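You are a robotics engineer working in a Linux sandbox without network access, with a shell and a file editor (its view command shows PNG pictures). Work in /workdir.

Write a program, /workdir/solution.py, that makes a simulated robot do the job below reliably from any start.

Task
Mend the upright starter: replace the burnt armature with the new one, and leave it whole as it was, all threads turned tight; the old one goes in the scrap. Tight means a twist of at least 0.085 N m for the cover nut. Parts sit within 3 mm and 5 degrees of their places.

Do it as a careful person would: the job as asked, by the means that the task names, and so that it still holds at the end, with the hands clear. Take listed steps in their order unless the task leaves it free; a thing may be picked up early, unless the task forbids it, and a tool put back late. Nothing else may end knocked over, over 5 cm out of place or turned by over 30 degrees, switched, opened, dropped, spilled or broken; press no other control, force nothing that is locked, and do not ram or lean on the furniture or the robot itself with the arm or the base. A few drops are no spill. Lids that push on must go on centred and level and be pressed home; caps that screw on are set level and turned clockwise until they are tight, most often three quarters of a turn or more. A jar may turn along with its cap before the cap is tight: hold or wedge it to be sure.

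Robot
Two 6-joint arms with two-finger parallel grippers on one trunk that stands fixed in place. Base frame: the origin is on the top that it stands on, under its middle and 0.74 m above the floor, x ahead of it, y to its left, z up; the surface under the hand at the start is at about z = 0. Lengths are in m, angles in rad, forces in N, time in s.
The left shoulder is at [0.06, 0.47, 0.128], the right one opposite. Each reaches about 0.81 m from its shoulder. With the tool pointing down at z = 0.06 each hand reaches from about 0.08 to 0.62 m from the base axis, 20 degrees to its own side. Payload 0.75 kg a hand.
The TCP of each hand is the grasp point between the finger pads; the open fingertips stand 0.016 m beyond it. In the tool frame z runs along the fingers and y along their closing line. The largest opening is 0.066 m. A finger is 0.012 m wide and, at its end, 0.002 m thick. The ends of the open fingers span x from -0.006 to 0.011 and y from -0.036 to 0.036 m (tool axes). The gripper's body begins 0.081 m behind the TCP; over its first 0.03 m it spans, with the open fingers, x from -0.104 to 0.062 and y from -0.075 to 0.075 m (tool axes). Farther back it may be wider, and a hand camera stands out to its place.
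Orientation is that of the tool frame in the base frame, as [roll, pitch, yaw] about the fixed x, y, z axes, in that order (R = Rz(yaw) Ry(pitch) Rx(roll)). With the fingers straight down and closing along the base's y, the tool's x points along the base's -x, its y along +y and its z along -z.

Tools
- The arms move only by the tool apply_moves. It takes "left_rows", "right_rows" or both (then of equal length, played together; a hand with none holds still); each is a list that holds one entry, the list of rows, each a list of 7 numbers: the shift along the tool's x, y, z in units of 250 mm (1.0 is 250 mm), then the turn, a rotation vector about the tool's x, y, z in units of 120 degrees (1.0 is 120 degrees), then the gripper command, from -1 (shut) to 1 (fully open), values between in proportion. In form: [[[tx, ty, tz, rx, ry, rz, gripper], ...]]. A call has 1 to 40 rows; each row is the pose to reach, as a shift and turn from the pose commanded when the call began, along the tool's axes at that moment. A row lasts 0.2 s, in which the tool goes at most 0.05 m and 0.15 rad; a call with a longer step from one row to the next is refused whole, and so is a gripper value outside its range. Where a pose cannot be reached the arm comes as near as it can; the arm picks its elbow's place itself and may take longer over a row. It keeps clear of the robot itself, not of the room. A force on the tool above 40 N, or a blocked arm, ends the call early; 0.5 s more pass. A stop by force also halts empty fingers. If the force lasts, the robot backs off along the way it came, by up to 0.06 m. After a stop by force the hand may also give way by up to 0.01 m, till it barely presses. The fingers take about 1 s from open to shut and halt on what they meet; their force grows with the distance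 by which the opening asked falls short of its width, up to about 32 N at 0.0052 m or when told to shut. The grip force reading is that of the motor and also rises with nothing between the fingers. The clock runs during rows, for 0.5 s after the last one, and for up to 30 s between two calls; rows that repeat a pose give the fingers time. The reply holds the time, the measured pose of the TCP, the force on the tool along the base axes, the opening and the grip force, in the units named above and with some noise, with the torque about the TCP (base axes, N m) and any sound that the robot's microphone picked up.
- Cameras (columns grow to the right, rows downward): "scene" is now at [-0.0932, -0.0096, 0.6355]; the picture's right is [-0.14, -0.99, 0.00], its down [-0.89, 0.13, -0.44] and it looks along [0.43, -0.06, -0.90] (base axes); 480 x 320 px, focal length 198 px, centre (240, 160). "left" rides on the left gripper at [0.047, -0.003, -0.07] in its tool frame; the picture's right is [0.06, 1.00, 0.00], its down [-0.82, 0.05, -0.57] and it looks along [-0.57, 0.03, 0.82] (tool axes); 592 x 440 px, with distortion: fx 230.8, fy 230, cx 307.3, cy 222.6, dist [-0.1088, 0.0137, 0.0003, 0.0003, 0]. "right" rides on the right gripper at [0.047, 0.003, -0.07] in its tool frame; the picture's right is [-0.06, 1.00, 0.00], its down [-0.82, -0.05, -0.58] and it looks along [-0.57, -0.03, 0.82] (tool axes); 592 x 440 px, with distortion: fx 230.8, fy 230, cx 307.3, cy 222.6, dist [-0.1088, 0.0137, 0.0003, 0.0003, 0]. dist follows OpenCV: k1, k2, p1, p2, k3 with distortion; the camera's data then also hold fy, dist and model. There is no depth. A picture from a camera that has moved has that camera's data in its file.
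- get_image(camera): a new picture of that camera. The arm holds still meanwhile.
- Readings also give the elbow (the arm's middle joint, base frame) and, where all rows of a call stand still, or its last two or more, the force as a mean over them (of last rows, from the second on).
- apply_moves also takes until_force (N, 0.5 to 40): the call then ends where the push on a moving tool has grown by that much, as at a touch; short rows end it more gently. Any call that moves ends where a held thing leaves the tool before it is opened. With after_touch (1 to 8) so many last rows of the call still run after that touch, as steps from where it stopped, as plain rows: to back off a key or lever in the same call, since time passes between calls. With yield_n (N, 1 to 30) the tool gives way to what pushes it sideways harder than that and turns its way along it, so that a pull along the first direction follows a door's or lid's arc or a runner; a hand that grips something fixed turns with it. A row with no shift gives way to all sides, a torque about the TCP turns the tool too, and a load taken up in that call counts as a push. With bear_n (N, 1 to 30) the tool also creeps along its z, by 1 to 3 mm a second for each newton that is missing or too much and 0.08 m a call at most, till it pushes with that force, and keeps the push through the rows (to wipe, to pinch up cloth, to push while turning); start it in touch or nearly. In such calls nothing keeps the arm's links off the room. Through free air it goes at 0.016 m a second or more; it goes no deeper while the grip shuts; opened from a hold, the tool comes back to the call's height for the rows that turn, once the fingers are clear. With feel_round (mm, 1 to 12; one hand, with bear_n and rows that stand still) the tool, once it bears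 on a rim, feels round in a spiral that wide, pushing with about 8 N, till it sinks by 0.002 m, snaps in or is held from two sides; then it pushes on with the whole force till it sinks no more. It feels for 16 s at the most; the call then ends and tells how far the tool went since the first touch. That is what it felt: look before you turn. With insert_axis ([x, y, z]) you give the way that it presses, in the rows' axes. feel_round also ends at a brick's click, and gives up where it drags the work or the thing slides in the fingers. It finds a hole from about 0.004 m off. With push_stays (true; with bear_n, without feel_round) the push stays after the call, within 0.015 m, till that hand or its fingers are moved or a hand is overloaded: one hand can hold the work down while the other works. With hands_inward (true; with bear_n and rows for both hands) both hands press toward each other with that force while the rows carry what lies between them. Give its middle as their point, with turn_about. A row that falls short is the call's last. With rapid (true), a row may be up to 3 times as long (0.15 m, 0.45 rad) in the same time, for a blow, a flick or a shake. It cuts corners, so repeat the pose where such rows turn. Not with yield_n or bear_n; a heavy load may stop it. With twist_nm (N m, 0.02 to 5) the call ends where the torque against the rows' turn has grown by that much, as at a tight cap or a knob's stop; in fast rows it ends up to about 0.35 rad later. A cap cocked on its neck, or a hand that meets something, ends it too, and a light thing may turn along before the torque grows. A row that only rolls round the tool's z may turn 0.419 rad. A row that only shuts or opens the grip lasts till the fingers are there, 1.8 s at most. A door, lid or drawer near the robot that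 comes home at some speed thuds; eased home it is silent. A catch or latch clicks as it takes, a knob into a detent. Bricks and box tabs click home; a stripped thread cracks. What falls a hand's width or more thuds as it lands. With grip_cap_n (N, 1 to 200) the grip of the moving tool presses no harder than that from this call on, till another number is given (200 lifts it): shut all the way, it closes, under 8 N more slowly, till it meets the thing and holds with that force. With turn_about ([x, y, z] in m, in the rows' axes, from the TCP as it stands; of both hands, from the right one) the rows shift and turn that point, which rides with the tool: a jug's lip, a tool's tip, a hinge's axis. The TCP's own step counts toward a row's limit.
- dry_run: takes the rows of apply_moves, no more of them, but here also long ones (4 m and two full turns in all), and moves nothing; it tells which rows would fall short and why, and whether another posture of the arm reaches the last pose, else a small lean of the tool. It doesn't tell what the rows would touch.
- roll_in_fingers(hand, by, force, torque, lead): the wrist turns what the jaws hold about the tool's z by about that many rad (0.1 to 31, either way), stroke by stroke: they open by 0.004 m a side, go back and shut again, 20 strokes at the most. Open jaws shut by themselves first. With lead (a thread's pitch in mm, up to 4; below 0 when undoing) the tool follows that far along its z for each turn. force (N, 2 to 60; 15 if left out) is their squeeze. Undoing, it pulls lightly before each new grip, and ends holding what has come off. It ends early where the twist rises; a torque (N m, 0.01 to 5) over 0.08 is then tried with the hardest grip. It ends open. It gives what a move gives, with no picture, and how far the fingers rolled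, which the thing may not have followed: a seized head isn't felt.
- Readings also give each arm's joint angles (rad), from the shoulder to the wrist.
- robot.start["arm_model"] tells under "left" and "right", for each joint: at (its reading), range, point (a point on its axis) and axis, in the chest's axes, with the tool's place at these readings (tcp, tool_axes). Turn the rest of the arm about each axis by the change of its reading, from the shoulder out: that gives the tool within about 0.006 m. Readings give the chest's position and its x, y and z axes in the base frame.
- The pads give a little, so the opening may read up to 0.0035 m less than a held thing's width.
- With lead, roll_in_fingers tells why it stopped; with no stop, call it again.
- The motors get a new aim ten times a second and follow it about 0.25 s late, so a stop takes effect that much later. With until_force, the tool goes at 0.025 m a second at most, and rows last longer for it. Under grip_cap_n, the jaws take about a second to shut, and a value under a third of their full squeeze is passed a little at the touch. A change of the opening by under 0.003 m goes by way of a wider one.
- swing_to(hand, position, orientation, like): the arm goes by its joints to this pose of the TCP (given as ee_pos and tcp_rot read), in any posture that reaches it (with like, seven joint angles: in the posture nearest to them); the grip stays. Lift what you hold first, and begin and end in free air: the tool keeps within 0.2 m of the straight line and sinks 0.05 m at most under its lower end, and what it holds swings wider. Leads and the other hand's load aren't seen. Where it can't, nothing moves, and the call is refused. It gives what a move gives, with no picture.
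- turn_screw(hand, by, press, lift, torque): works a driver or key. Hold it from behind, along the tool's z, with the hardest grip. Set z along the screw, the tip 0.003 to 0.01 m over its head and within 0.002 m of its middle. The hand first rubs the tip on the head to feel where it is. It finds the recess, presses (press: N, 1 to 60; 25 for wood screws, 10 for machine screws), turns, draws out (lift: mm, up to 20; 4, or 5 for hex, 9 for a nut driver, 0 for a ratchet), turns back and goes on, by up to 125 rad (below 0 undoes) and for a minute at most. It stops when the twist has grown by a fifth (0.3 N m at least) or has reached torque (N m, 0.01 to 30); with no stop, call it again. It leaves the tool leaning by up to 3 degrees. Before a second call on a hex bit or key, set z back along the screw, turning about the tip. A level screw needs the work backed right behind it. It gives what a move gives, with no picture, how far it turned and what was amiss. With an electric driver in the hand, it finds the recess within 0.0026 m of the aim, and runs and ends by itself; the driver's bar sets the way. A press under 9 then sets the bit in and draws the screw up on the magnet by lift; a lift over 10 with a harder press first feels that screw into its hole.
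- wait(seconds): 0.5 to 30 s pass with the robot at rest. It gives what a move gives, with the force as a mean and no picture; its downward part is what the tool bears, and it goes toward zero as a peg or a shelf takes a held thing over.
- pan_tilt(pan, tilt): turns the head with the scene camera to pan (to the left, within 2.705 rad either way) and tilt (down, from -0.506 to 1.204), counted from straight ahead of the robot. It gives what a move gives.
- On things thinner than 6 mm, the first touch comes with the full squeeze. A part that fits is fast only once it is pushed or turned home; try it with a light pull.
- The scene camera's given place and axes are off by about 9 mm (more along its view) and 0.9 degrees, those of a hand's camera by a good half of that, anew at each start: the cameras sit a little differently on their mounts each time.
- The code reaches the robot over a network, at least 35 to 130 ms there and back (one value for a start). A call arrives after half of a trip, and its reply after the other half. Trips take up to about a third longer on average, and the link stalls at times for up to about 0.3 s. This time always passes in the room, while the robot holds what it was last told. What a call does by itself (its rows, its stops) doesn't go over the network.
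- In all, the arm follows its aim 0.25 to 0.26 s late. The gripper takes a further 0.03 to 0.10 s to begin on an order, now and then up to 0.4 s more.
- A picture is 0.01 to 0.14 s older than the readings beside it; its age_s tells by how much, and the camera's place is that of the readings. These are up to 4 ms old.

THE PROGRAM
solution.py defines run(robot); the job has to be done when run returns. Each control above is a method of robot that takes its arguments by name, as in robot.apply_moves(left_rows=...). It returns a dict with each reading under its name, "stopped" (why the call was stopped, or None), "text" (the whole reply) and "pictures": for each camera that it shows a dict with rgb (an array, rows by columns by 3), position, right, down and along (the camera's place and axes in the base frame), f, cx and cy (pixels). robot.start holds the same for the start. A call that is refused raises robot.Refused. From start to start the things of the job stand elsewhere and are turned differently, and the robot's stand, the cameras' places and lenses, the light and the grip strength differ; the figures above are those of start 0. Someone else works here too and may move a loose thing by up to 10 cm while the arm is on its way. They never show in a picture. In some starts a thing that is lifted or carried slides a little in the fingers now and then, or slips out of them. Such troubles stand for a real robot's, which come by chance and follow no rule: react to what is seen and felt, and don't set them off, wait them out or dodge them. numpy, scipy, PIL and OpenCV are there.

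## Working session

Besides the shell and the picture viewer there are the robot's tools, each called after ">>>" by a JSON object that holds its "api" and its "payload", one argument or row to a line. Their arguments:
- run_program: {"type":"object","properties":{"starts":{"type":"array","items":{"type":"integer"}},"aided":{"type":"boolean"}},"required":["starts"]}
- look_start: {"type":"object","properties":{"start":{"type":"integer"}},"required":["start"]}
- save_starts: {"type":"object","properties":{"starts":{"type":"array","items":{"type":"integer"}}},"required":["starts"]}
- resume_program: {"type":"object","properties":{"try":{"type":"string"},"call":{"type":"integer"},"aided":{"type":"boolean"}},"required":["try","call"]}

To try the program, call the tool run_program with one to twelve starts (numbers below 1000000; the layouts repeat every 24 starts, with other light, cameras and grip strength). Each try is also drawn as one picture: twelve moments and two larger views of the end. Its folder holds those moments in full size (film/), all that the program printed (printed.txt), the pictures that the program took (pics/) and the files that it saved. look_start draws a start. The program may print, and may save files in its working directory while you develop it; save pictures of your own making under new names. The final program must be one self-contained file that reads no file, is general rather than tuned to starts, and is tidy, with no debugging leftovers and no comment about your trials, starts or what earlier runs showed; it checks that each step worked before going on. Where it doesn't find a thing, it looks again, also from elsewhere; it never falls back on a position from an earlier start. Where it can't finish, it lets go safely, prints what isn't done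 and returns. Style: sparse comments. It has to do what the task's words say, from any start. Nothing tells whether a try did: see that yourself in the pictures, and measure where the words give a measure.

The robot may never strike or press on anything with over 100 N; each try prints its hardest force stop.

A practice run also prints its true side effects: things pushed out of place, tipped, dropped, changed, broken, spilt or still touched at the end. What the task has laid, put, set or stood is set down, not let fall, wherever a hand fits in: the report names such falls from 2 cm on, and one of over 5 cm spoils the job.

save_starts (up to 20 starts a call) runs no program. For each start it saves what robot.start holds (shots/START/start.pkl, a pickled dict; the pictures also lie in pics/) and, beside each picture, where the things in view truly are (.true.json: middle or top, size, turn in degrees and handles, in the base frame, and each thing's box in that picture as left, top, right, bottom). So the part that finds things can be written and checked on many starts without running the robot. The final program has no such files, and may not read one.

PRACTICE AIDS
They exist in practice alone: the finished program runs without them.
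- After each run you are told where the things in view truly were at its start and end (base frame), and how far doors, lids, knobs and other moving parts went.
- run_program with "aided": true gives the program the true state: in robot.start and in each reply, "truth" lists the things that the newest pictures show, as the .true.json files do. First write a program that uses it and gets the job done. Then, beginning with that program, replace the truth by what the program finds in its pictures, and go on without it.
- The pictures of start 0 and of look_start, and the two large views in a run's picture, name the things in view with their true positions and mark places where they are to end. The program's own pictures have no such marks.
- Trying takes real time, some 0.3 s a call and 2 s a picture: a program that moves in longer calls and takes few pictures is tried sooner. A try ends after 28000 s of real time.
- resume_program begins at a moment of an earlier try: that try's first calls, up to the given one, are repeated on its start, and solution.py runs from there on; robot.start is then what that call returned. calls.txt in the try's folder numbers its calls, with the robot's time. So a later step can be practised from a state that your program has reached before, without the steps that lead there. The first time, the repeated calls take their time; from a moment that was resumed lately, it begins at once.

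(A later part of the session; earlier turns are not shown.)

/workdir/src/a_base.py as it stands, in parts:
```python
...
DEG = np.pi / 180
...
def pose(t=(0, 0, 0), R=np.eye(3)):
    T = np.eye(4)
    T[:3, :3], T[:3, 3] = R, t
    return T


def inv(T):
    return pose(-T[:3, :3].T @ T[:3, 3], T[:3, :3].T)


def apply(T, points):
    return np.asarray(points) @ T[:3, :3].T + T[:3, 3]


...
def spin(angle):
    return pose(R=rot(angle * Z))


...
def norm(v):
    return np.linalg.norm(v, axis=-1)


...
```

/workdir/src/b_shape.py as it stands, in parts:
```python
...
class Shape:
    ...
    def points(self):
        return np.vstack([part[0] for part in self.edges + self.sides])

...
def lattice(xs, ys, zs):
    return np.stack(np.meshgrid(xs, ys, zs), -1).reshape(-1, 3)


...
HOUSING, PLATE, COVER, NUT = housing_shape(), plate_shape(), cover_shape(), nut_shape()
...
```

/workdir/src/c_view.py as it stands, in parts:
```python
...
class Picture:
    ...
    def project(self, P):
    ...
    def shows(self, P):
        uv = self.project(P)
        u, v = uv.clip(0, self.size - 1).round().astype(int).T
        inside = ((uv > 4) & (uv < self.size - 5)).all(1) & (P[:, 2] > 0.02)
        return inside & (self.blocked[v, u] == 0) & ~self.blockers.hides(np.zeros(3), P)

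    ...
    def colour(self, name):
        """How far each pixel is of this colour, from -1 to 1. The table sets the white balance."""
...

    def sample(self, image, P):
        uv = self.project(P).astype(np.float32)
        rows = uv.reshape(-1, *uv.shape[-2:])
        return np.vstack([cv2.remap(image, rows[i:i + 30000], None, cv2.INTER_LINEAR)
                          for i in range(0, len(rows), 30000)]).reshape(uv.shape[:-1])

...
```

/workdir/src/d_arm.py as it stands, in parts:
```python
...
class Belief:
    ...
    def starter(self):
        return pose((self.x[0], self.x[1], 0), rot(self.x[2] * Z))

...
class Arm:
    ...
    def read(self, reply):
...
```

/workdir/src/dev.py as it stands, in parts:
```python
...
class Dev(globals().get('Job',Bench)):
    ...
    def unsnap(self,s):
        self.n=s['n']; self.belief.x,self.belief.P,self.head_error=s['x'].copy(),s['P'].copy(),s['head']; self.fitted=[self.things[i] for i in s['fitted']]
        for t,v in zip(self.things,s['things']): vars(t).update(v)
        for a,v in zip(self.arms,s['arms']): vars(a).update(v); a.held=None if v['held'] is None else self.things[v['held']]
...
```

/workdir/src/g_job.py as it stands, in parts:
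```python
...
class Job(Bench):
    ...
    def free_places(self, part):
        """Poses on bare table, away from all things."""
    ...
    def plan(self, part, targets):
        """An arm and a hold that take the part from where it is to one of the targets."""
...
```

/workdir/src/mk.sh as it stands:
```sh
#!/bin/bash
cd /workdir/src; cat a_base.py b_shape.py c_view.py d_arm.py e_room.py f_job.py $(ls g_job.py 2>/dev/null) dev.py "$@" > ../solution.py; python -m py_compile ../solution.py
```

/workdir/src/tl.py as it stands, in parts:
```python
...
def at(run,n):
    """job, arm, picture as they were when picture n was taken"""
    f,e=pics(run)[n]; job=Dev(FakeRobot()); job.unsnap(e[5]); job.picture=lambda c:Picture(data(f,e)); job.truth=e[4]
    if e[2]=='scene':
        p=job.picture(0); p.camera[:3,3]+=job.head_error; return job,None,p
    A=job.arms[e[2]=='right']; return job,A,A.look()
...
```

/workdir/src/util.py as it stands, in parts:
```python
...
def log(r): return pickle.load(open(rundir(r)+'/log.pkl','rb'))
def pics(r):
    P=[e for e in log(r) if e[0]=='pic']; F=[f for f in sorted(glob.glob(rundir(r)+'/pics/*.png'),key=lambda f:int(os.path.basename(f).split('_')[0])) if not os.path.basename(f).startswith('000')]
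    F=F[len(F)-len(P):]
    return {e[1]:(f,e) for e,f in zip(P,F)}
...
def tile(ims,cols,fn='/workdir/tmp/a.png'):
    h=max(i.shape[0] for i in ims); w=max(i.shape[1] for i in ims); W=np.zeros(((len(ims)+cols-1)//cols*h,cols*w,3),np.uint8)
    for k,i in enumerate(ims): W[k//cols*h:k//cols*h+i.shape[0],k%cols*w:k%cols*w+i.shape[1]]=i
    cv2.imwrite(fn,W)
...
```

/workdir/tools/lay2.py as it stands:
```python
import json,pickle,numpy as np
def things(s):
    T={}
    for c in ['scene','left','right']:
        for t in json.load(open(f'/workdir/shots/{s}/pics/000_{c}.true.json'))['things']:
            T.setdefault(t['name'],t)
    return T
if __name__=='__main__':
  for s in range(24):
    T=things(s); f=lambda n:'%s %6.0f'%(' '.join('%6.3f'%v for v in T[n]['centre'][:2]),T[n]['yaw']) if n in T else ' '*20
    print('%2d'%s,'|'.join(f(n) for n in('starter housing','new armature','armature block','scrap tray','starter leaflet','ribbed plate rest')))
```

```bash
cd /workdir/src; cat g_job.py dev.py e8.py tl.py
```

```text
# ---------------------------------------------------------------- the job

PITCH, THREAD = 0.8 * MM, 5 * MM
STROKE = 300 * DEG
TIGHT = 0.14
LIGHT_GRIP = 10
PROBES = np.array([(0, 0), (0, 0), (1, 0), (-1, 0), (0, 1), (0, -1), (1.4, 1.4), (-1.4, -1.4), (1.4, -1.4), (-1.4, 1.4)])


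class Job(Bench):
    def mend(self):
        self.survey()
        for part in (*self.nuts, self.cover, self.plate):
            self.persist(self.set_aside, part)
        self.persist(self.scrap, self.burnt)
        for part in (self.new, self.plate, self.cover):
            self.persist(self.install, part)
        for nut in self.nuts:
            self.persist(self.install, nut)
            self.persist(self.tighten, nut)

    def persist(self, step, part):
        step(part)

    # Steps

    def set_aside(self, part):
        if part in self.fitted:
            self.take(part, self.free_places(part))
        if self.holder(part):
            self.put_down(self.holder(part), self.free_places(part))

    def scrap(self, part):
        places = [self.tray.pose @ pose(4 * MM * Z) @ spin(a * DEG) @ LYING for a in (0, 180, 12, -12, 168, 192)]
        if not self.holder(part):
            self.take(part, places)
        self.put_down(self.holder(part), places)

    def install(self, part):
        if not self.holder(part):
            self.take(part, self.seats(part))
        arm = self.holder(part)
        self.insert(arm)
        self.release(arm)
        self.check_seated(arm, part)

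    def tighten(self, nut):
        arm, hold = self.approach(nut, self.seats(nut))
        idle = []
        for count in range(12):
            if not self.stroke(arm, nut, 1, step=0.4 if count < 5 else 0.15, twist_nm=0.08):
                idle.append(arm.twist)
                continue
            for _ in range(7):
                arm.roll(2.5 * DEG)
                self.trace(arm, "twist")
                if arm.twist - np.median(idle or [0.13]) > TIGHT:
                    arm.relax()
                    arm.fingers(nut.grip.wide)
                    nut.seat[2, 3] = NUT_Z * MM
                    arm.glide(raised(arm.tool(), HOVER))
                    return self.check_seated(arm, nut)
        raise Trouble("the cover nut doesn't get tight")

    # Choosing

    def holder(self, part):
        return next((arm for arm in self.arms if arm.held is part), None)

    def seats(self, part):
        return part.alike(self.belief.starter() @ part.seat)

    def free_places(self, part):
        """Poses on bare table, away from all things."""
        xs, ys = np.arange(-0.03, 0.6, 0.005), np.arange(-0.5, 0.5, 0.005)
        grid = lattice(xs, ys, 0)
        seen = apply(inv(self.bare.camera), grid)
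        bare = (self.bare.sample(self.bare.colour("table"), seen) > -0.4) & self.bare.shows(seen)
        bare = cv2.medianBlur(np.uint8(bare).reshape(len(ys), len(xs)), 3)
        free = 0.005 * cv2.distanceTransform(np.pad(bare, 1), cv2.DIST_L2, 5)[1:-1, 1:-1].ravel()
        coarse = np.flatnonzero((grid[:, 0] > 0.07) & (np.round(grid[:, :2] / 0.005) % 4 == 0).all(1))
        grid, free = grid[coarse], free[coarse]
        things = [(HOUSING, self.belief.starter())] + [
            (thing.shape, thing.pose) for thing in self.things if thing.pose is not None and thing is not part]
        for shape, T in things:
            free = np.minimum(free, norm(grid[:, None, :2] - apply(T, shape.points())[:, :2]).min(1))
        need = 0.04 if part in self.nuts else 0.06
        need = min(need + 0.01, np.sort(free)[-12])
        return [pose(p) @ spin(a) @ part.rest for p in grid[free >= need] for a in np.arange(12) * 30 * DEG]

    def plan(self, part, targets):
        """An arm and a hold that take the part from where it is to one of the targets."""
        room, here = self.room(part), self.where(part)
        arms = sorted(self.arms, key=lambda arm: norm(arm.shoulder - here[:3, 3]))
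        sources = sorted(part.alike(here), key=lambda T: -T[:3, 0] @ (here[:3, 3] - arms[0].shoulder))
        for ease in (1, 0.4, 0):
            for hold in part.grip.holds:
                for arm in arms:
                    fits = lambda place: room.admits(arm, part.way(place, hold), part.grip.wide, ease)
                    source = next(filter(fits, sources), None)
                    if source is not None and any(map(fits, targets[::len(targets) // 150 * 2 + 1])):
                        if part in self.fitted:
                            part.seat = inv(self.belief.starter()) @ source
                        else:
                            part.pose = source
                        return arm, hold
        raise Trouble(f"no hand can move the {part.name}")

    def choose(self, arm, places):
        """The place for the held part that takes the least motion."""
        room, part = self.room(), arm.held
        effort = lambda place: norm((arm.joints(part.way(place, arm.hold)[-1]) - arm.q) * [1, 1, 0.6, 0.4, 0.4, 0.15])
        places = sorted(places, key=effort)
        for ease in (1, 0.4, 0):
            for place in places:
                if room.admits(arm, part.way(place, arm.hold), part.grip.wide, ease):
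                    return place
        raise Trouble(f"the {part.name} can't be put in place as it is held")

    # Taking

    def approach(self, part, targets):
        """Bring open fingers round the part."""
        arm = hold = None
        for _ in range(6):
            if arm is None or not self.room(part).admits(arm, part.way(self.where(part), hold), part.grip.wide):
                arm, hold = self.plan(part, targets)
            arm.grip, before = part.grip.wide, self.where(part)
            self.travel(arm, raised(part.way(before, hold)[0], min(HOVER, part.clear - before[2, 3])))
            self.find(arm, part)
            if norm(gap(before, self.where(part))[:3]) < 0.003:
                T = part.way(self.where(part), hold)[0]
                arm.glide(raised(T, 0.01), T, step=0.005)
                arm.settle(T, within=0.7 * MM)
                self.trace(arm, "round " + part.name, T)
                if norm(gap(T, arm.tool())[:3]) < 0.002:
                    return arm, hold
                arm.glide(raised(arm.tool(), HOVER), free=False)
        raise Trouble(f"the fingers don't get round the {part.name}")

    def find(self, arm, part):
        picture = arm.look()
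        if part in self.fitted:
            if not self.sight(arm, picture):
                raise Trouble("the starter isn't seen")
        elif not self.spot(picture, part, height=0.003 if part.weight else 0.001):
            self.search(arm, part)

    def search(self, arm, part):
        x, y = (part.pose @ inv(part.rest))[:2, 3]
        arm.grip = OPEN
        self.travel(arm, arm.drawn_up(arm.q, 0.25))
        picture = arm.look()
        score, T, _ = hunt(picture, part.shape, [part.rest], table_places((x - 0.14, x + 0.14), (y - 0.14, y + 0.14), 0.004), 0.003)
        print("search", part.name, score, T[:3, 3])
        if score < 0.35:
            raise Trouble(f"the {part.name} isn't found")
        part.pose = flat(T @ inv(part.rest)) @ part.rest

    def take(self, part, targets):
        arm, hold = self.approach(part, targets)
        place = self.where(part)
        if part in self.nuts and part in self.fitted:
            self.unscrew(arm, part)
            path = [raised(arm.tool(), part.clear - place[2, 3] - THREAD)]
        else:
            arm.fingers(0, LIGHT_GRIP if part.swings(place) else 200)
            path = part.way(place, hold)[1:]
        self.trace(arm, "pinched")
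        if not part.grip.least < arm.opening < part.grip.most:
            arm.fingers(part.grip.wide)
            arm.glide(raised(arm.tool(), HOVER))
            raise Trouble(f"the fingers miss the {part.name}")
        arm.held, arm.hold, arm.load, part.pose = part, hold, part.weight, None
        if part in self.fitted:
            self.fitted.remove(part)
        if part.swings(place):
            arm.glide(*path[:-1], step=0.005, free=False)
            arm.fingers(0)
            path = path[-1:]
        arm.glide(*path, step=0.005, free=False)
        self.trace(arm, "lifted", path[-1])
        self.watch(arm)

    def watch(self, arm, starter=False):
        """See how the held part sits in the fingers."""
        picture = arm.look()
        self.sight_held(arm, picture)
        if starter:
            self.sight(arm, picture)

    # Putting

    def carry(self, arm, places, starter=False):
        """Bring the held part over one of these places, and give that place."""
        for _ in range(4):
            place, hold = self.choose(arm, places), arm.hold
            self.travel(arm, arm.held.way(place, hold)[-1])
            self.watch(arm, starter)
            if norm(gap(hold, arm.hold)[3:]) < 3 * DEG:
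                return place
        raise Trouble(f"the {arm.held.name} doesn't keep still in the fingers")

    def put_down(self, arm, places):
        part, place = arm.held, self.carry(arm, places)
        path = part.way(place, arm.hold)[::-1]
        arm.glide(*path[:-1], raised(path[-1], 0.007), step=0.006, free=False)
        arm.hold = inv(path[-1]) @ place
        arm.lower(0.016, step=0.003)
        self.release(arm)
        if not self.spot(arm.look(), part, 0.004):
            print("NOT SEEN", part.name)

    def release(self, arm):
        part, arm.load = arm.held, 0.0
        arm.relax()
        part.pose = arm.tool() @ arm.hold
        arm.fingers(part.grip.wide)
        arm.held = None
        arm.glide(raised(arm.tool(), min(HOVER, part.clear - part.pose[2, 3])), step=0.006)

    def insert(self, arm):
        """Lower the held part onto its seat, feeling round where it is stopped on the way."""
        part = arm.held
        before = self.belief.starter()
        part.seat = inv(before) @ self.carry(arm, self.seats(part), starter=True)
        rise = part.entry - part.seat[2, 3] + 0.003
        for probe in PROBES * (2 * MM if part.weight else 0.8 * MM):
            aim = lambda: pose(np.r_[probe, rise]) @ self.belief.starter() @ part.seat @ inv(arm.hold)
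            arm.glide(aim(), step=0.005)
            self.watch(arm, starter=True)
            arm.settle(aim(), point=arm.hold[:3, 3])
            self.trace(arm, "aimed", aim())
            arm.lower(rise + 0.005, step=0.005)
            self.watch(arm)
            short = gap(self.belief.starter() @ part.seat, arm.tool() @ arm.hold)
            print("   short", short * np.repeat([1e3, 1 / DEG], 3))
            if short[2] < 0.0018:
                return
            rise = min(short[2] + 0.004, rise)
        raise Trouble(f"the {part.name} doesn't go home")

    def check_seated(self, arm, part):
        picture = arm.look()
        if part not in self.fitted:
            self.fitted.append(part)
        part.pose = None
        self.sight(arm, picture)
        seat = self.where(part)
        doubt = spread([0.7 * MM, 0.7 * MM, 2 * MM], [1.5 * DEG, 1.5 * DEG, 1.5 * DEG])
        picture.blockers = Shape((HOUSING, inv(picture.camera) @ self.belief.starter()))
        found, share = match(picture, part.shape, seat, doubt)
        self.report("seated " + part.name, share, gap(seat, found), doubt)

    # Nuts

    def stroke(self, arm, nut, sense, **options):
        """Grip a nut afresh and turn it: sense 1 does it up, -1 undoes it. Gives whether the twist rose."""
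        hold = NUT_GRIP.holds[0]
        for skipped in np.array([0, 20, 40]) * DEG:
            if arm.grip != NUT_GRIP.wide:
                arm.fingers(NUT_GRIP.wide)
            arm.roll(sense * (skipped - STROKE / 2) - arm.sign * arm.q[5])
            T = pose(self.where(nut)[:3, 3]) @ spin(heading((arm.tool() @ hold)[:3, 0])) @ inv(hold)
            arm.settle(T, within=1 * MM, height=0.8 * MM, twist=2 * DEG)
            arm.fingers(0)
            if arm.opening < 0.0108:
                break
        if not NUT_GRIP.least < arm.opening < NUT_GRIP.most:
            raise Trouble("the fingers miss the cover nut")
        start = arm.q[5]
        stopped = arm.roll(sense * STROKE / 2 - arm.sign * start, **options)
        height = nut.seat[2, 3] - PITCH * arm.sign * (arm.q[5] - start) / (2 * np.pi)
        nut.seat[2, 3] = np.clip(height, NUT_Z * MM, NUT_Z * MM + THREAD)
        self.trace(arm, "stroke %.0f" % (arm.sign * (arm.q[5] - start) / DEG), T)
        return stopped

    def unscrew(self, arm, nut):
        """Undo a nut till a light pull lifts it."""
        for _ in range(13):
            self.stroke(arm, nut, -1)
            if nut.seat[2, 3] > NUT_Z * MM + THREAD - 1e-5:
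                T = raised(arm.tool(), 0.0045)
                arm.glide(T, step=0.002, free=False, relax=False)
                self.trace(arm, "pulled", T)
                if T[2, 3] - arm.tool()[2, 3] < 0.0022:
                    return
                arm.relax()
        raise Trouble("the cover nut doesn't come off")


import pickle, time, base64, zlib
np.set_printoptions(precision=2, suppress=True, linewidth=190)
LOG=[]
def dots(pic,items,name,s=2):
    im=cv2.resize(pic.rgb,None,fx=s,fy=s,interpolation=cv2.INTER_CUBIC)
    for k,(sh,T) in enumerate(items):
        for u,v in pic.contour(sh,T)[1]: cv2.circle(im,(int(((u+.5)*s-.5)*16),int(((v+.5)*s-.5)*16)),12,[(0,255,0),(255,0,255),(0,255,255),(255,255,0)][k%4],-1,cv2.LINE_AA,4)
    cv2.imwrite(name,im[::-1,::-1,::-1],[cv2.IMWRITE_JPEG_QUALITY,88])
class Dev(globals().get('Job',Bench)):
    n=0; truth=None
    def __init__(self,robot):
        super().__init__(robot); self.reply=robot.start
    def call(self,name,**k):
        r=super().call(name,**k); self.n+=1; self.reply=r
        LOG.append(('call',self.n,name,k,{a:b for a,b in r.items() if a not in('pictures',)}))
        if r['stopped']: print(self.n,'STOPPED',r['stopped'][:110])
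        for l in r['text'].split('\n'):
            if 'sound' in l or 'short' in l: print(self.n,'TEXT',l[:150])
        return r
    def picture(self,cam):
        r=self.robot.get_image(camera=cam); self.n+=1; self.truth=r.get('truth')
        LOG.append(('pic',self.n,cam,{k:v for k,v in r['pictures'][cam].items() if k!='rgb'},r.get('truth'),self.snap()))
        return Picture(r['pictures'][cam])
    def note(self,arm,start,at,way,run,cmd,free):
        LOG.append(('move',self.n,arm.side,start,at,way,run,cmd,arm.q.copy(),free,arm.friction.copy(),arm.load))
    def report(self,tag,share,d,S,*more):
        print(self.n,tag,'%.2f m %.0f'%(share,d@np.linalg.solve(S,d)),d[:3]*1e3,d[3:]/DEG,*['%.2f'%v for v in more])
    def say(self,arm,tag,T=None):
        r=self.reply; s=arm.side; now=arm.tool()
        e='' if T is None else 'err %s %s'%(gap(T,now)[:3]*1e3,gap(T,now)[3:]/DEG)
        print(self.n,tag,s[0],'t',r['t'],e,'F',r[s+'_ft_force'],'T',r[s+'_torque'],'op',arm.opening,'ff',r[s+'_finger_force'])
    def trace(self,arm,tag,T=None):
        r=self.reply; s=arm.side; now=arm.tool()
        e='' if T is None else 'err %s %s'%(np.round(gap(T,now)[:3]*1e3,1),np.round(gap(T,now)[3:]/DEG,1))
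        print(self.n,' ',tag,s[0],'z %.1f'%((now@arm.hold if arm.held else now)[2,3]*1e3),e,'F',r[s+'_ft_force'],'Tz',arm.twist,'op',arm.opening)
    def persist(self,step,part):
        self.mark('%s %d'%(step.__name__,self.things.index(part))); super().persist(step,part)
    def tr(self,name): return [(t['centre'],t['yaw'],t['tilt']) for t in self.truth or [] if name in t['name'] and 'centre' in t]
    def snap(self):
        ix=lambda t:None if t is None else self.things.index(t)
        return pickle.loads(pickle.dumps(dict(n=self.n,x=self.belief.x,P=self.belief.P.astype(np.float32) if 0 else self.belief.P,head=self.head_error,fitted=[ix(t) for t in self.fitted],
            things=[{k:v for k,v in vars(t).items() if k in('pose','rest','seat')} for t in self.things],
            arms=[dict({k:v for k,v in vars(a).items() if k in('friction','doubt','grip','command','hold','load','q','opening')},held=ix(a.held)) for a in self.arms])))
    def unsnap(self,s):
        self.n=s['n']; self.belief.x,self.belief.P,self.head_error=s['x'].copy(),s['P'].copy(),s['head']; self.fitted=[self.things[i] for i in s['fitted']]
        for t,v in zip(self.things,s['things']): vars(t).update(v)
        for a,v in zip(self.arms,s['arms']): vars(a).update(v); a.held=None if v['held'] is None else self.things[v['held']]
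    def mark(self,name,extra=None):
        s=self.snap(); s['extra']=extra; LOG.append(('mark',self.n,name,s)); print(self.n,'MARK',name,'t',self.reply['t'])
def restore(robot,text):
    s=pickle.loads(zlib.decompress(base64.b64decode(text))); job=Dev(robot); job.unsnap(s); job.extra=s.get('extra'); return job
def run(robot):
    try: main(robot)
    finally: pickle.dump(LOG,open('log.pkl','wb'))
def main(robot):
    job=Dev(robot); job.mend(); job.travel(job.arms[0],PARK); job.mark('end')
from util import *
from solution import *
def rect(pic,T,u,v,o,ur,vr,s=8):
    a=np.arange(ur[0],ur[1],1/s); b=np.arange(vr[1],vr[0],-1/s); P=(np.array(o)+a[None,:,None]*u+b[:,None,None]*v)*MM
    im=cv2.remap(pic.rgb[...,::-1].copy(),pic.project(apply(T,P)).astype(np.float32),None,cv2.INTER_CUBIC); im=(255*(im/255)**.75).astype(np.uint8)
    for x in range(-100,130,10):
        X_=int((x-ur[0])*s); Y_=int((vr[1]-x)*s); cv2.putText(im,str(x),(X_+2,10),0,.35,(0,255,0)); cv2.putText(im,str(x),(0,Y_-2),0,.35,(0,255,0))
    for x in range(-100,130,5):
        for y in range(-100,170,5): cv2.circle(im,(int((x-ur[0])*s),int((vr[1]-y)*s)),1,(0,255,0),-1)
    return im
class FakeRobot:
    def __init__(s,k=0): s.start=pickle.load(open(f'/workdir/shots/{k%24}/start.pkl','rb'))
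def at(run,n):
    """job, arm, picture as they were when picture n was taken"""
    f,e=pics(run)[n]; job=Dev(FakeRobot()); job.unsnap(e[5]); job.picture=lambda c:Picture(data(f,e)); job.truth=e[4]
    if e[2]=='scene':
        p=job.picture(0); p.camera[:3,3]+=job.head_error; return job,None,p
    A=job.arms[e[2]=='right']; return job,A,A.look()
sys.path.insert(0,'/workdir/tools')
from lay2 import things
found=pickle.load(open('/workdir/tmp/found.pkl','rb'))
def layout(k):
    T=things(k); o={}
    for n in ('starter housing','new armature','armature block','scrap tray','starter leaflet'):
        F=found[k,n]; yaw=heading(F[:3,0])
        if n in T:
            y=T[n]['yaw']*DEG+(np.pi/2 if n in('new armature','starter leaflet') else 0); y=yaw+wrap(y-yaw,np.pi); o[n]=pose((*T[n]['centre'][:2],0),rot(y*Z))
            if 'leaf' in n: o[n]=o[n]@pose((-.0965,0,0))
        else: o[n]=pose((*F[:2,3],0),rot(yaw*Z))
    job=Dev(FakeRobot(k)); job.belief.place_starter(o['starter housing'],.001,.01)
    job.new.pose=o['new armature']@LYING; job.block.pose=o['armature block']; job.tray.pose=o['scrap tray']; job.leaflet.pose=o['starter leaflet']
    return job
```

```bash
cd /workdir/src; cat util.py st.py t14.py t15.py t16.py; ls /workdir /workdir/tries* /workdir/runs* 2>/dev/null | head -60; nproc; free -g
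```

```text
import sys,glob,pickle,os,cv2,numpy as np
sys.path.insert(0,'/workdir')
def rundir(r): return sorted(glob.glob(f'/workdir/runs/{r}*'))[0]
def log(r): return pickle.load(open(rundir(r)+'/log.pkl','rb'))
def pics(r):
    P=[e for e in log(r) if e[0]=='pic']; F=[f for f in sorted(glob.glob(rundir(r)+'/pics/*.png'),key=lambda f:int(os.path.basename(f).split('_')[0])) if not os.path.basename(f).startswith('000')]
    F=F[len(F)-len(P):]
    return {e[1]:(f,e) for e,f in zip(P,F)}
def data(f,e): d=dict(e[3]); d['rgb']=cv2.imread(f)[...,::-1].copy(); return d
def tile(ims,cols,fn='/workdir/tmp/a.png'):
    h=max(i.shape[0] for i in ims); w=max(i.shape[1] for i in ims); W=np.zeros(((len(ims)+cols-1)//cols*h,cols*w,3),np.uint8)
    for k,i in enumerate(ims): W[k//cols*h:k//cols*h+i.shape[0],k%cols*w:k%cols*w+i.shape[1]]=i
    cv2.imwrite(fn,W)
def label(im,t):
    im=np.ascontiguousarray(im); cv2.putText(im,str(t),(3,14),0,.5,(0,255,0),1); return im
if __name__=='__main__':
    # util.py run cols scale crop|- n n n ...
    if os.path.exists('/workdir/tmp/a.png'): os.remove('/workdir/tmp/a.png')
    r,cols,s,c=sys.argv[1:5]; P=pics(r); ims=[]
    for n in (sys.argv[5:] or P):
        f,e=P[int(n)]; im=cv2.imread(f)
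        if c!='-': x0,y0,x1,y1=map(int,c.split(',')); im=im[y0:y1,x0:x1]
        im=cv2.resize(im,None,fx=float(s),fy=float(s),interpolation=cv2.INTER_CUBIC if float(s)>1 else cv2.INTER_AREA)
        ims.append(label(im if e[2]=='scene' else im[::-1,::-1],n))
    tile(ims,int(cols))
from util import *
import base64,zlib
r,name=sys.argv[1:3]; s=[e for e in log(r) if e[0]=='mark' and e[2]==name][-1][3]
open('/workdir/src/state.py','w').write('STATE="%s"\n'%base64.b64encode(zlib.compress(pickle.dumps(s))).decode()); print('call',s['n'])
from tl import *
import time
ims=[]
for st in (0,2,14,15):
    run='012_start%d'%st; m=[e for e in log(run) if e[0]=='mark'][0]; n=[k for k,(f,e) in pics(run).items() if e[2]=='scene'][0]
    job,_,pic=at(run,n); job.unsnap(m[3]); pic.camera[:3,3]+=job.head_error; job.bare=pic
    im=cv2.resize(pic.rgb[...,::-1],None,fx=2,fy=2)
    for part,c in ((job.nuts[0],(0,255,255)),(job.cover,(0,255,0))):
        t0=time.time(); P=job.free_places(part); 
        for T in P[::12]: u,v=pic.project(apply(inv(pic.camera),T[:3,3])); cv2.circle(im,(int(2*u),int(2*v)),2,c,-1)
    for part in (*job.nuts,job.cover,job.plate,job.burnt,job.new):
        t0=time.time(); T=job.seats(part) if part is job.new else [job.tray.pose@pose(4*MM*Z)@spin(a*DEG)@LYING for a in (0,180,12,-12,168,192)] if part is job.burnt else job.free_places(part)
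        arm,hold=job.plan(part,T); t1=time.time(); arm.held,arm.hold=part,hold
        if part in job.fitted: job.fitted.remove(part)
        P=job.choose(arm,T); arm.held=None; print(st,part.name,arm.side,[i for i,h in enumerate(part.grip.holds) if h is hold],P[:2,3],'%.1f %.1f'%(t1-t0,time.time()-t1)); part.pose=P
    ims.append(im[60:560,100:900])
tile(ims,2)
from tl import *
def up(P,h):
    w=job.new.way(P,h); return [raised(w[0],z) for z in (0,.03,.065,.08)]
for k in range(24):
    job=layout(k); job.fitted=[]; room=job.room(job.new); g=COMMUTATOR_GRIP; out=''
    seats=job.seats(job.new); tr=[job.tray.pose@pose(4*MM*Z)@spin(a*DEG)@LYING for a in (0,180,12,-12,168,192)]
    cnt=lambda A,P,h:sum(room.admits(A,job.new.way(p,h),g.wide,.4) for p in P)
    for A in job.arms:
        out+=' | '+A.side[0]+' '
        for h in g.holds:
            a,b=cnt(A,[job.new.pose],h),room.admits(A,up(job.new.pose,h),g.wide,.4)
            out+='%2d%s '%(cnt(A,seats,h),' au+'[a+2*b]) if a or b else ' .  '
    A=job.arms[1]; out+=' || '
    for h in g.holds[:5]: out+='%d/%-2d '%(cnt(A,tr,h),cnt(A,seats,h))
    job.new.grip=CORE_GRIP; out+=' core '+' '.join(''.join(str(int(room.admits(A,job.new.way(job.new.pose,h),.045,e))) for h in CORE_GRIP.holds) for A,e in ((job.arms[0],0),(job.arms[1],0),(job.arms[1],-2)))*(k in(6,17,11,20,21))
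    print('%2d'%k,out)
from tl import *
ims=[]
for k in (6,17):
    s=FakeRobot(k).start
    ims.append(cv2.resize(s['pictures']['scene']['rgb'][40:200,180:400,::-1],None,fx=2.7,fy=2.7,interpolation=cv2.INTER_CUBIC))
    ims.append(s['pictures']['right']['rgb'][::-1,::-1,::-1])
tile(ims,2)
/workdir:
__pycache__
pics
runs
shots
solution.py
src
start0
tmp
tools

/workdir/runs:
003_start0
004_start0
005_start1
005_start19
005_start3
005_start6
006_start0
007_start0
008_start0
009_start0
010_start0
011_start0
012_start0
012_start14
012_start15
012_start2
2
               total        used        free      shared  buff/cache   available
Mem:               3           0           3           0           0           3
Swap:              0           0           0
```

View /workdir/start0/pics/000_scene.png

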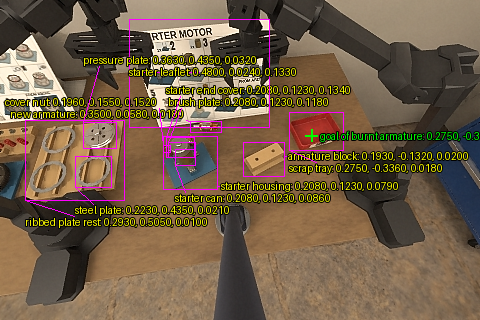

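```bash
cd /workdir/src; python - <<'E'
s=open('g_job.py').read()
s=s.replace("xs, ys = np.arange(-0.03, 0.6, 0.005), np.arange(-0.5, 0.5, 0.005)","xs, ys = np.arange(-0.03, 0.6, 0.005), np.arange(-0.5, 0.31, 0.005)")
open('g_job.py','w').write(s)
E
./mk.sh e8.py; python t14.py
```

```text
0 cover nut left [0] [0.14 0.24] 0.2 0.9
0 cover nut left [0] [0.28 0.  ] 0.4 1.5
0 end cover left [2] [ 0.3  -0.08] 0.4 0.8Traceback (most recent call last):
  File "/workdir/src/t14.py", line 13, in <module>
    arm,hold=job.plan(part,T); t1=time.time(); arm.held,arm.hold=part,hold
             ~~~~~~~~^^^^^^^^
  File "/workdir/solution.py", line 1238, in plan
    raise Trouble(f"no hand can move the {part.name}")
solution.Trouble: no hand can move the brush plate
```

```bash
cd /workdir/src; cat > t17.py <<'E'
from tl import *
ims=[]
for st in (0,2,14,15):
    run='012_start%d'%st; m=[e for e in log(run) if e[0]=='mark'][0]; n=[k for k,(f,e) in pics(run).items() if e[2]=='scene'][0]
    job,_,pic=at(run,n); job.unsnap(m[3]); pic.camera[:3,3]+=job.head_error; job.bare=pic
    xs,ys=np.arange(-0.03,0.6,0.002),np.arange(-0.5,0.5,0.002); grid=lattice(xs,ys,0); seen=apply(inv(pic.camera),grid)
    f=lambda im:cv2.remap(im,pic.project(seen).astype(np.float32).reshape(len(ys),len(xs),2),None,cv2.INTER_LINEAR).swapaxes(0,1)[::-1,::-1]
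    im=f(pic.rgb[...,::-1].copy()); t=f(pic.colour('table'))
    gx,gy=(cv2.Sobel(pic.tones,cv2.CV_32F,*d,scale=1/8) for d in ((1,0),(0,1))); e=f(np.hypot(norm(gx),norm(gy))/(pic.tones[...,0]+10))
    o=im.copy(); o[t<-.4]=(255,0,0); o[e>.05]=(0,0,255)
    ims+=[im,o]
tile(ims,2)
E
python t17.py
```

```text
(no output)
```

View /workdir/tmp/a.png

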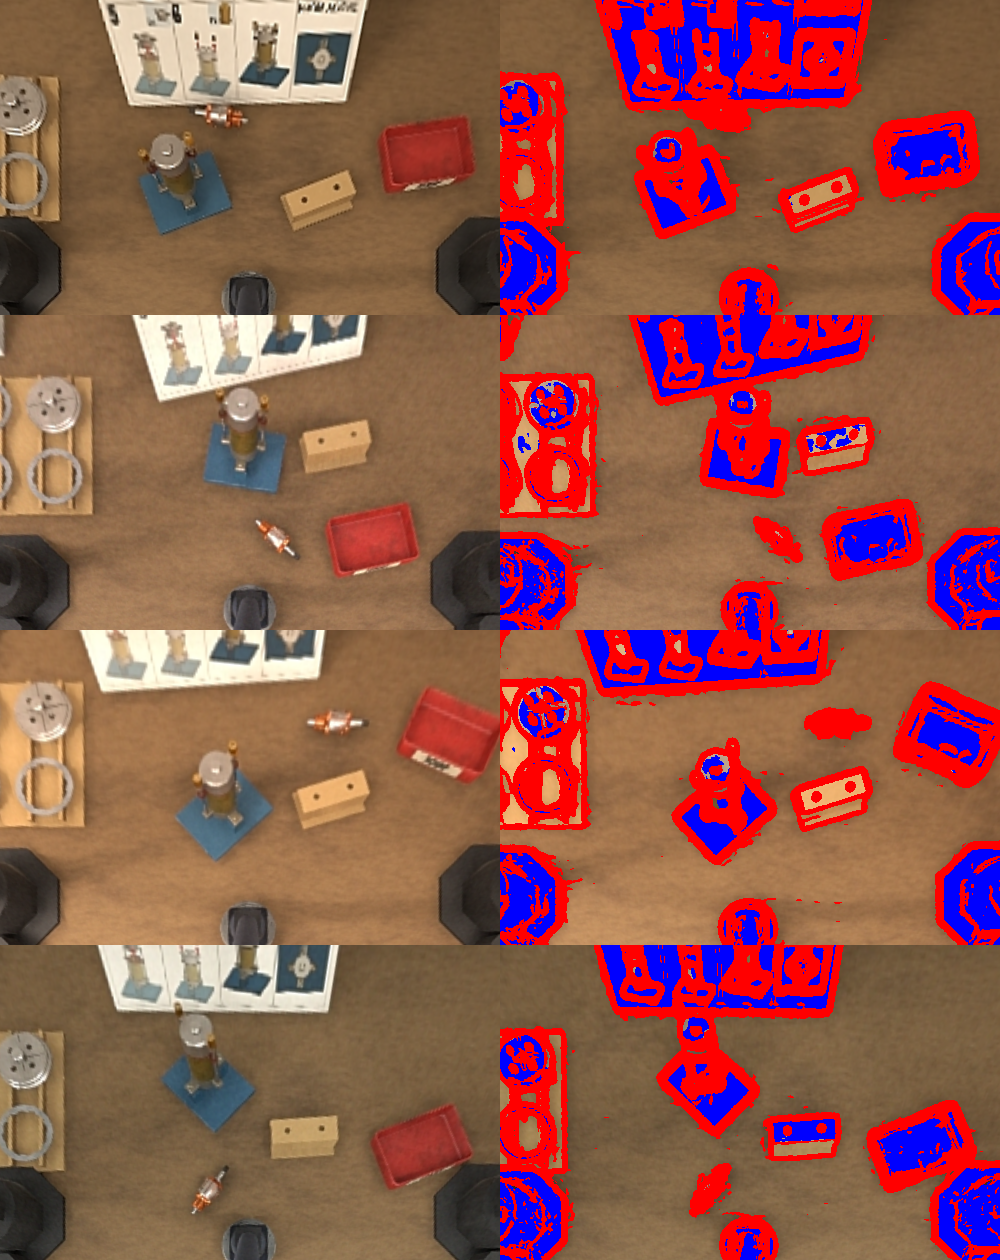

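```bash
cd /workdir/src; python - <<'E'
s=open('c_view.py').read()
s=s.replace('''    def sample(self, image, P):''','''    def plain(self):
        """Where there is nothing but table."""
        slope = np.hypot(*(norm(cv2.Sobel(self.tones, cv2.CV_32F, *d, scale=1 / 8)) for d in ((1, 0), (0, 1))))
        return np.float32((self.colour("table") > -0.4) & (slope < 0.065 * (self.tones[..., 0] + 10)))

    def sample(self, image, P):''')
open('c_view.py','w').write(s)
s=open('g_job.py').read()
a=s.index("    def free_places"); b=s.index("    def plan(")
s=s[:a]+'''    def free_places(self, part):
        """Poses on bare table, away from all things."""
        xs, ys = np.arange(-0.05, 0.6, 0.005), np.arange(-0.5, 0.4, 0.005)
        grid = lattice(xs, ys, 0)
        seen = apply(inv(self.bare.camera), grid)
        bare = (self.bare.sample(self.bare.plain(), seen) > 0.5) & self.bare.shows(seen)
        bare = cv2.medianBlur(np.uint8(bare).reshape(len(ys), len(xs)), 3)
        free = 0.005 * cv2.distanceTransform(np.pad(bare, 1), cv2.DIST_L2, 5)[1:-1, 1:-1].ravel() + 0.005
        coarse = (grid[:, 0] > 0.03) & (abs(grid[:, 1]) < 0.3) & (np.round(grid[:, :2] / 0.005) % 4 == 0).all(1)
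        grid, free = grid[coarse], free[coarse]
        things = [(HOUSING, self.belief.starter())] + [
            (thing.shape, thing.pose) for thing in self.things if thing.pose is not None and thing is not part]
        for shape, T in things:
            free = np.minimum(free, norm(grid[:, None, :2] - apply(T, shape.points())[:, :2]).min(1))
        need = min(0.05 if part in self.nuts else 0.065, np.sort(free)[-40])
        return [pose(p) @ spin(a) @ part.rest for p in grid[free >= need] for a in np.arange(12) * 30 * DEG]

'''+s[b:]
open('g_job.py','w').write(s)
E
./mk.sh e8.py; python t14.py
```

```text
0 cover nut left [0] [0.36 0.28] 0.3 1.4
0 cover nut left [0] [0.3  0.28] 0.2 0.8
0 end cover left [0] [0.2  0.28] 0.2 0.5
0 brush plate left [0] [0.1  0.26] 0.3 0.9
0 burnt armature right [0] [ 0.27 -0.4 ] 2.8 0.1
0 new armature left [7] [0.2  0.12] 0.4 0.1
2 cover nut right [0] [ 0.4 -0.3] 0.3 2.2
2 cover nut left [0] [0.38 0.26] 0.3 1.9
2 end cover left [0] [0.3  0.24] 0.2 0.6
2 brush plate left [0] [0.24 0.16] 0.3 0.8
2 burnt armature right [5] [ 0.11 -0.18] 1.1 0.1
2 new armature right [5] [0.31 0.01] 1.7 0.0
14 cover nut left [0] [0.4  0.28] 0.4 1.6
14 cover nut left [0] [0.34 0.28] 0.2 1.3
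14 end cover left [0] [0.38 0.2 ] 0.2 1.3
14 brush plate left [0] [0.28 0.24] 0.4 0.8
14 burnt armature right [5] [ 0.39 -0.33] 0.8 0.0
14 new armature right [5] [0.22 0.05] 0.5 0.0
15 cover nut left [0] [0.4  0.28] 0.4 2.7
15 cover nut left [0] [0.34 0.28] 0.4 2.5
15 end cover left [0] [0.26 0.28] 0.2 1.6
15 brush plate left [0] [0.22 0.18] 0.4 0.9
15 burnt armature right [0] [ 0.19 -0.39] 1.4 0.0Traceback (most recent call last):
  File "/workdir/src/t14.py", line 13, in <module>
    arm,hold=job.plan(part,T); t1=time.time(); arm.held,arm.hold=part,hold
             ~~~~~~~~^^^^^^^^
  File "/workdir/solution.py", line 1242, in plan
    raise Trouble(f"no hand can move the {part.name}")
solution.Trouble: no hand can move the new armature
```

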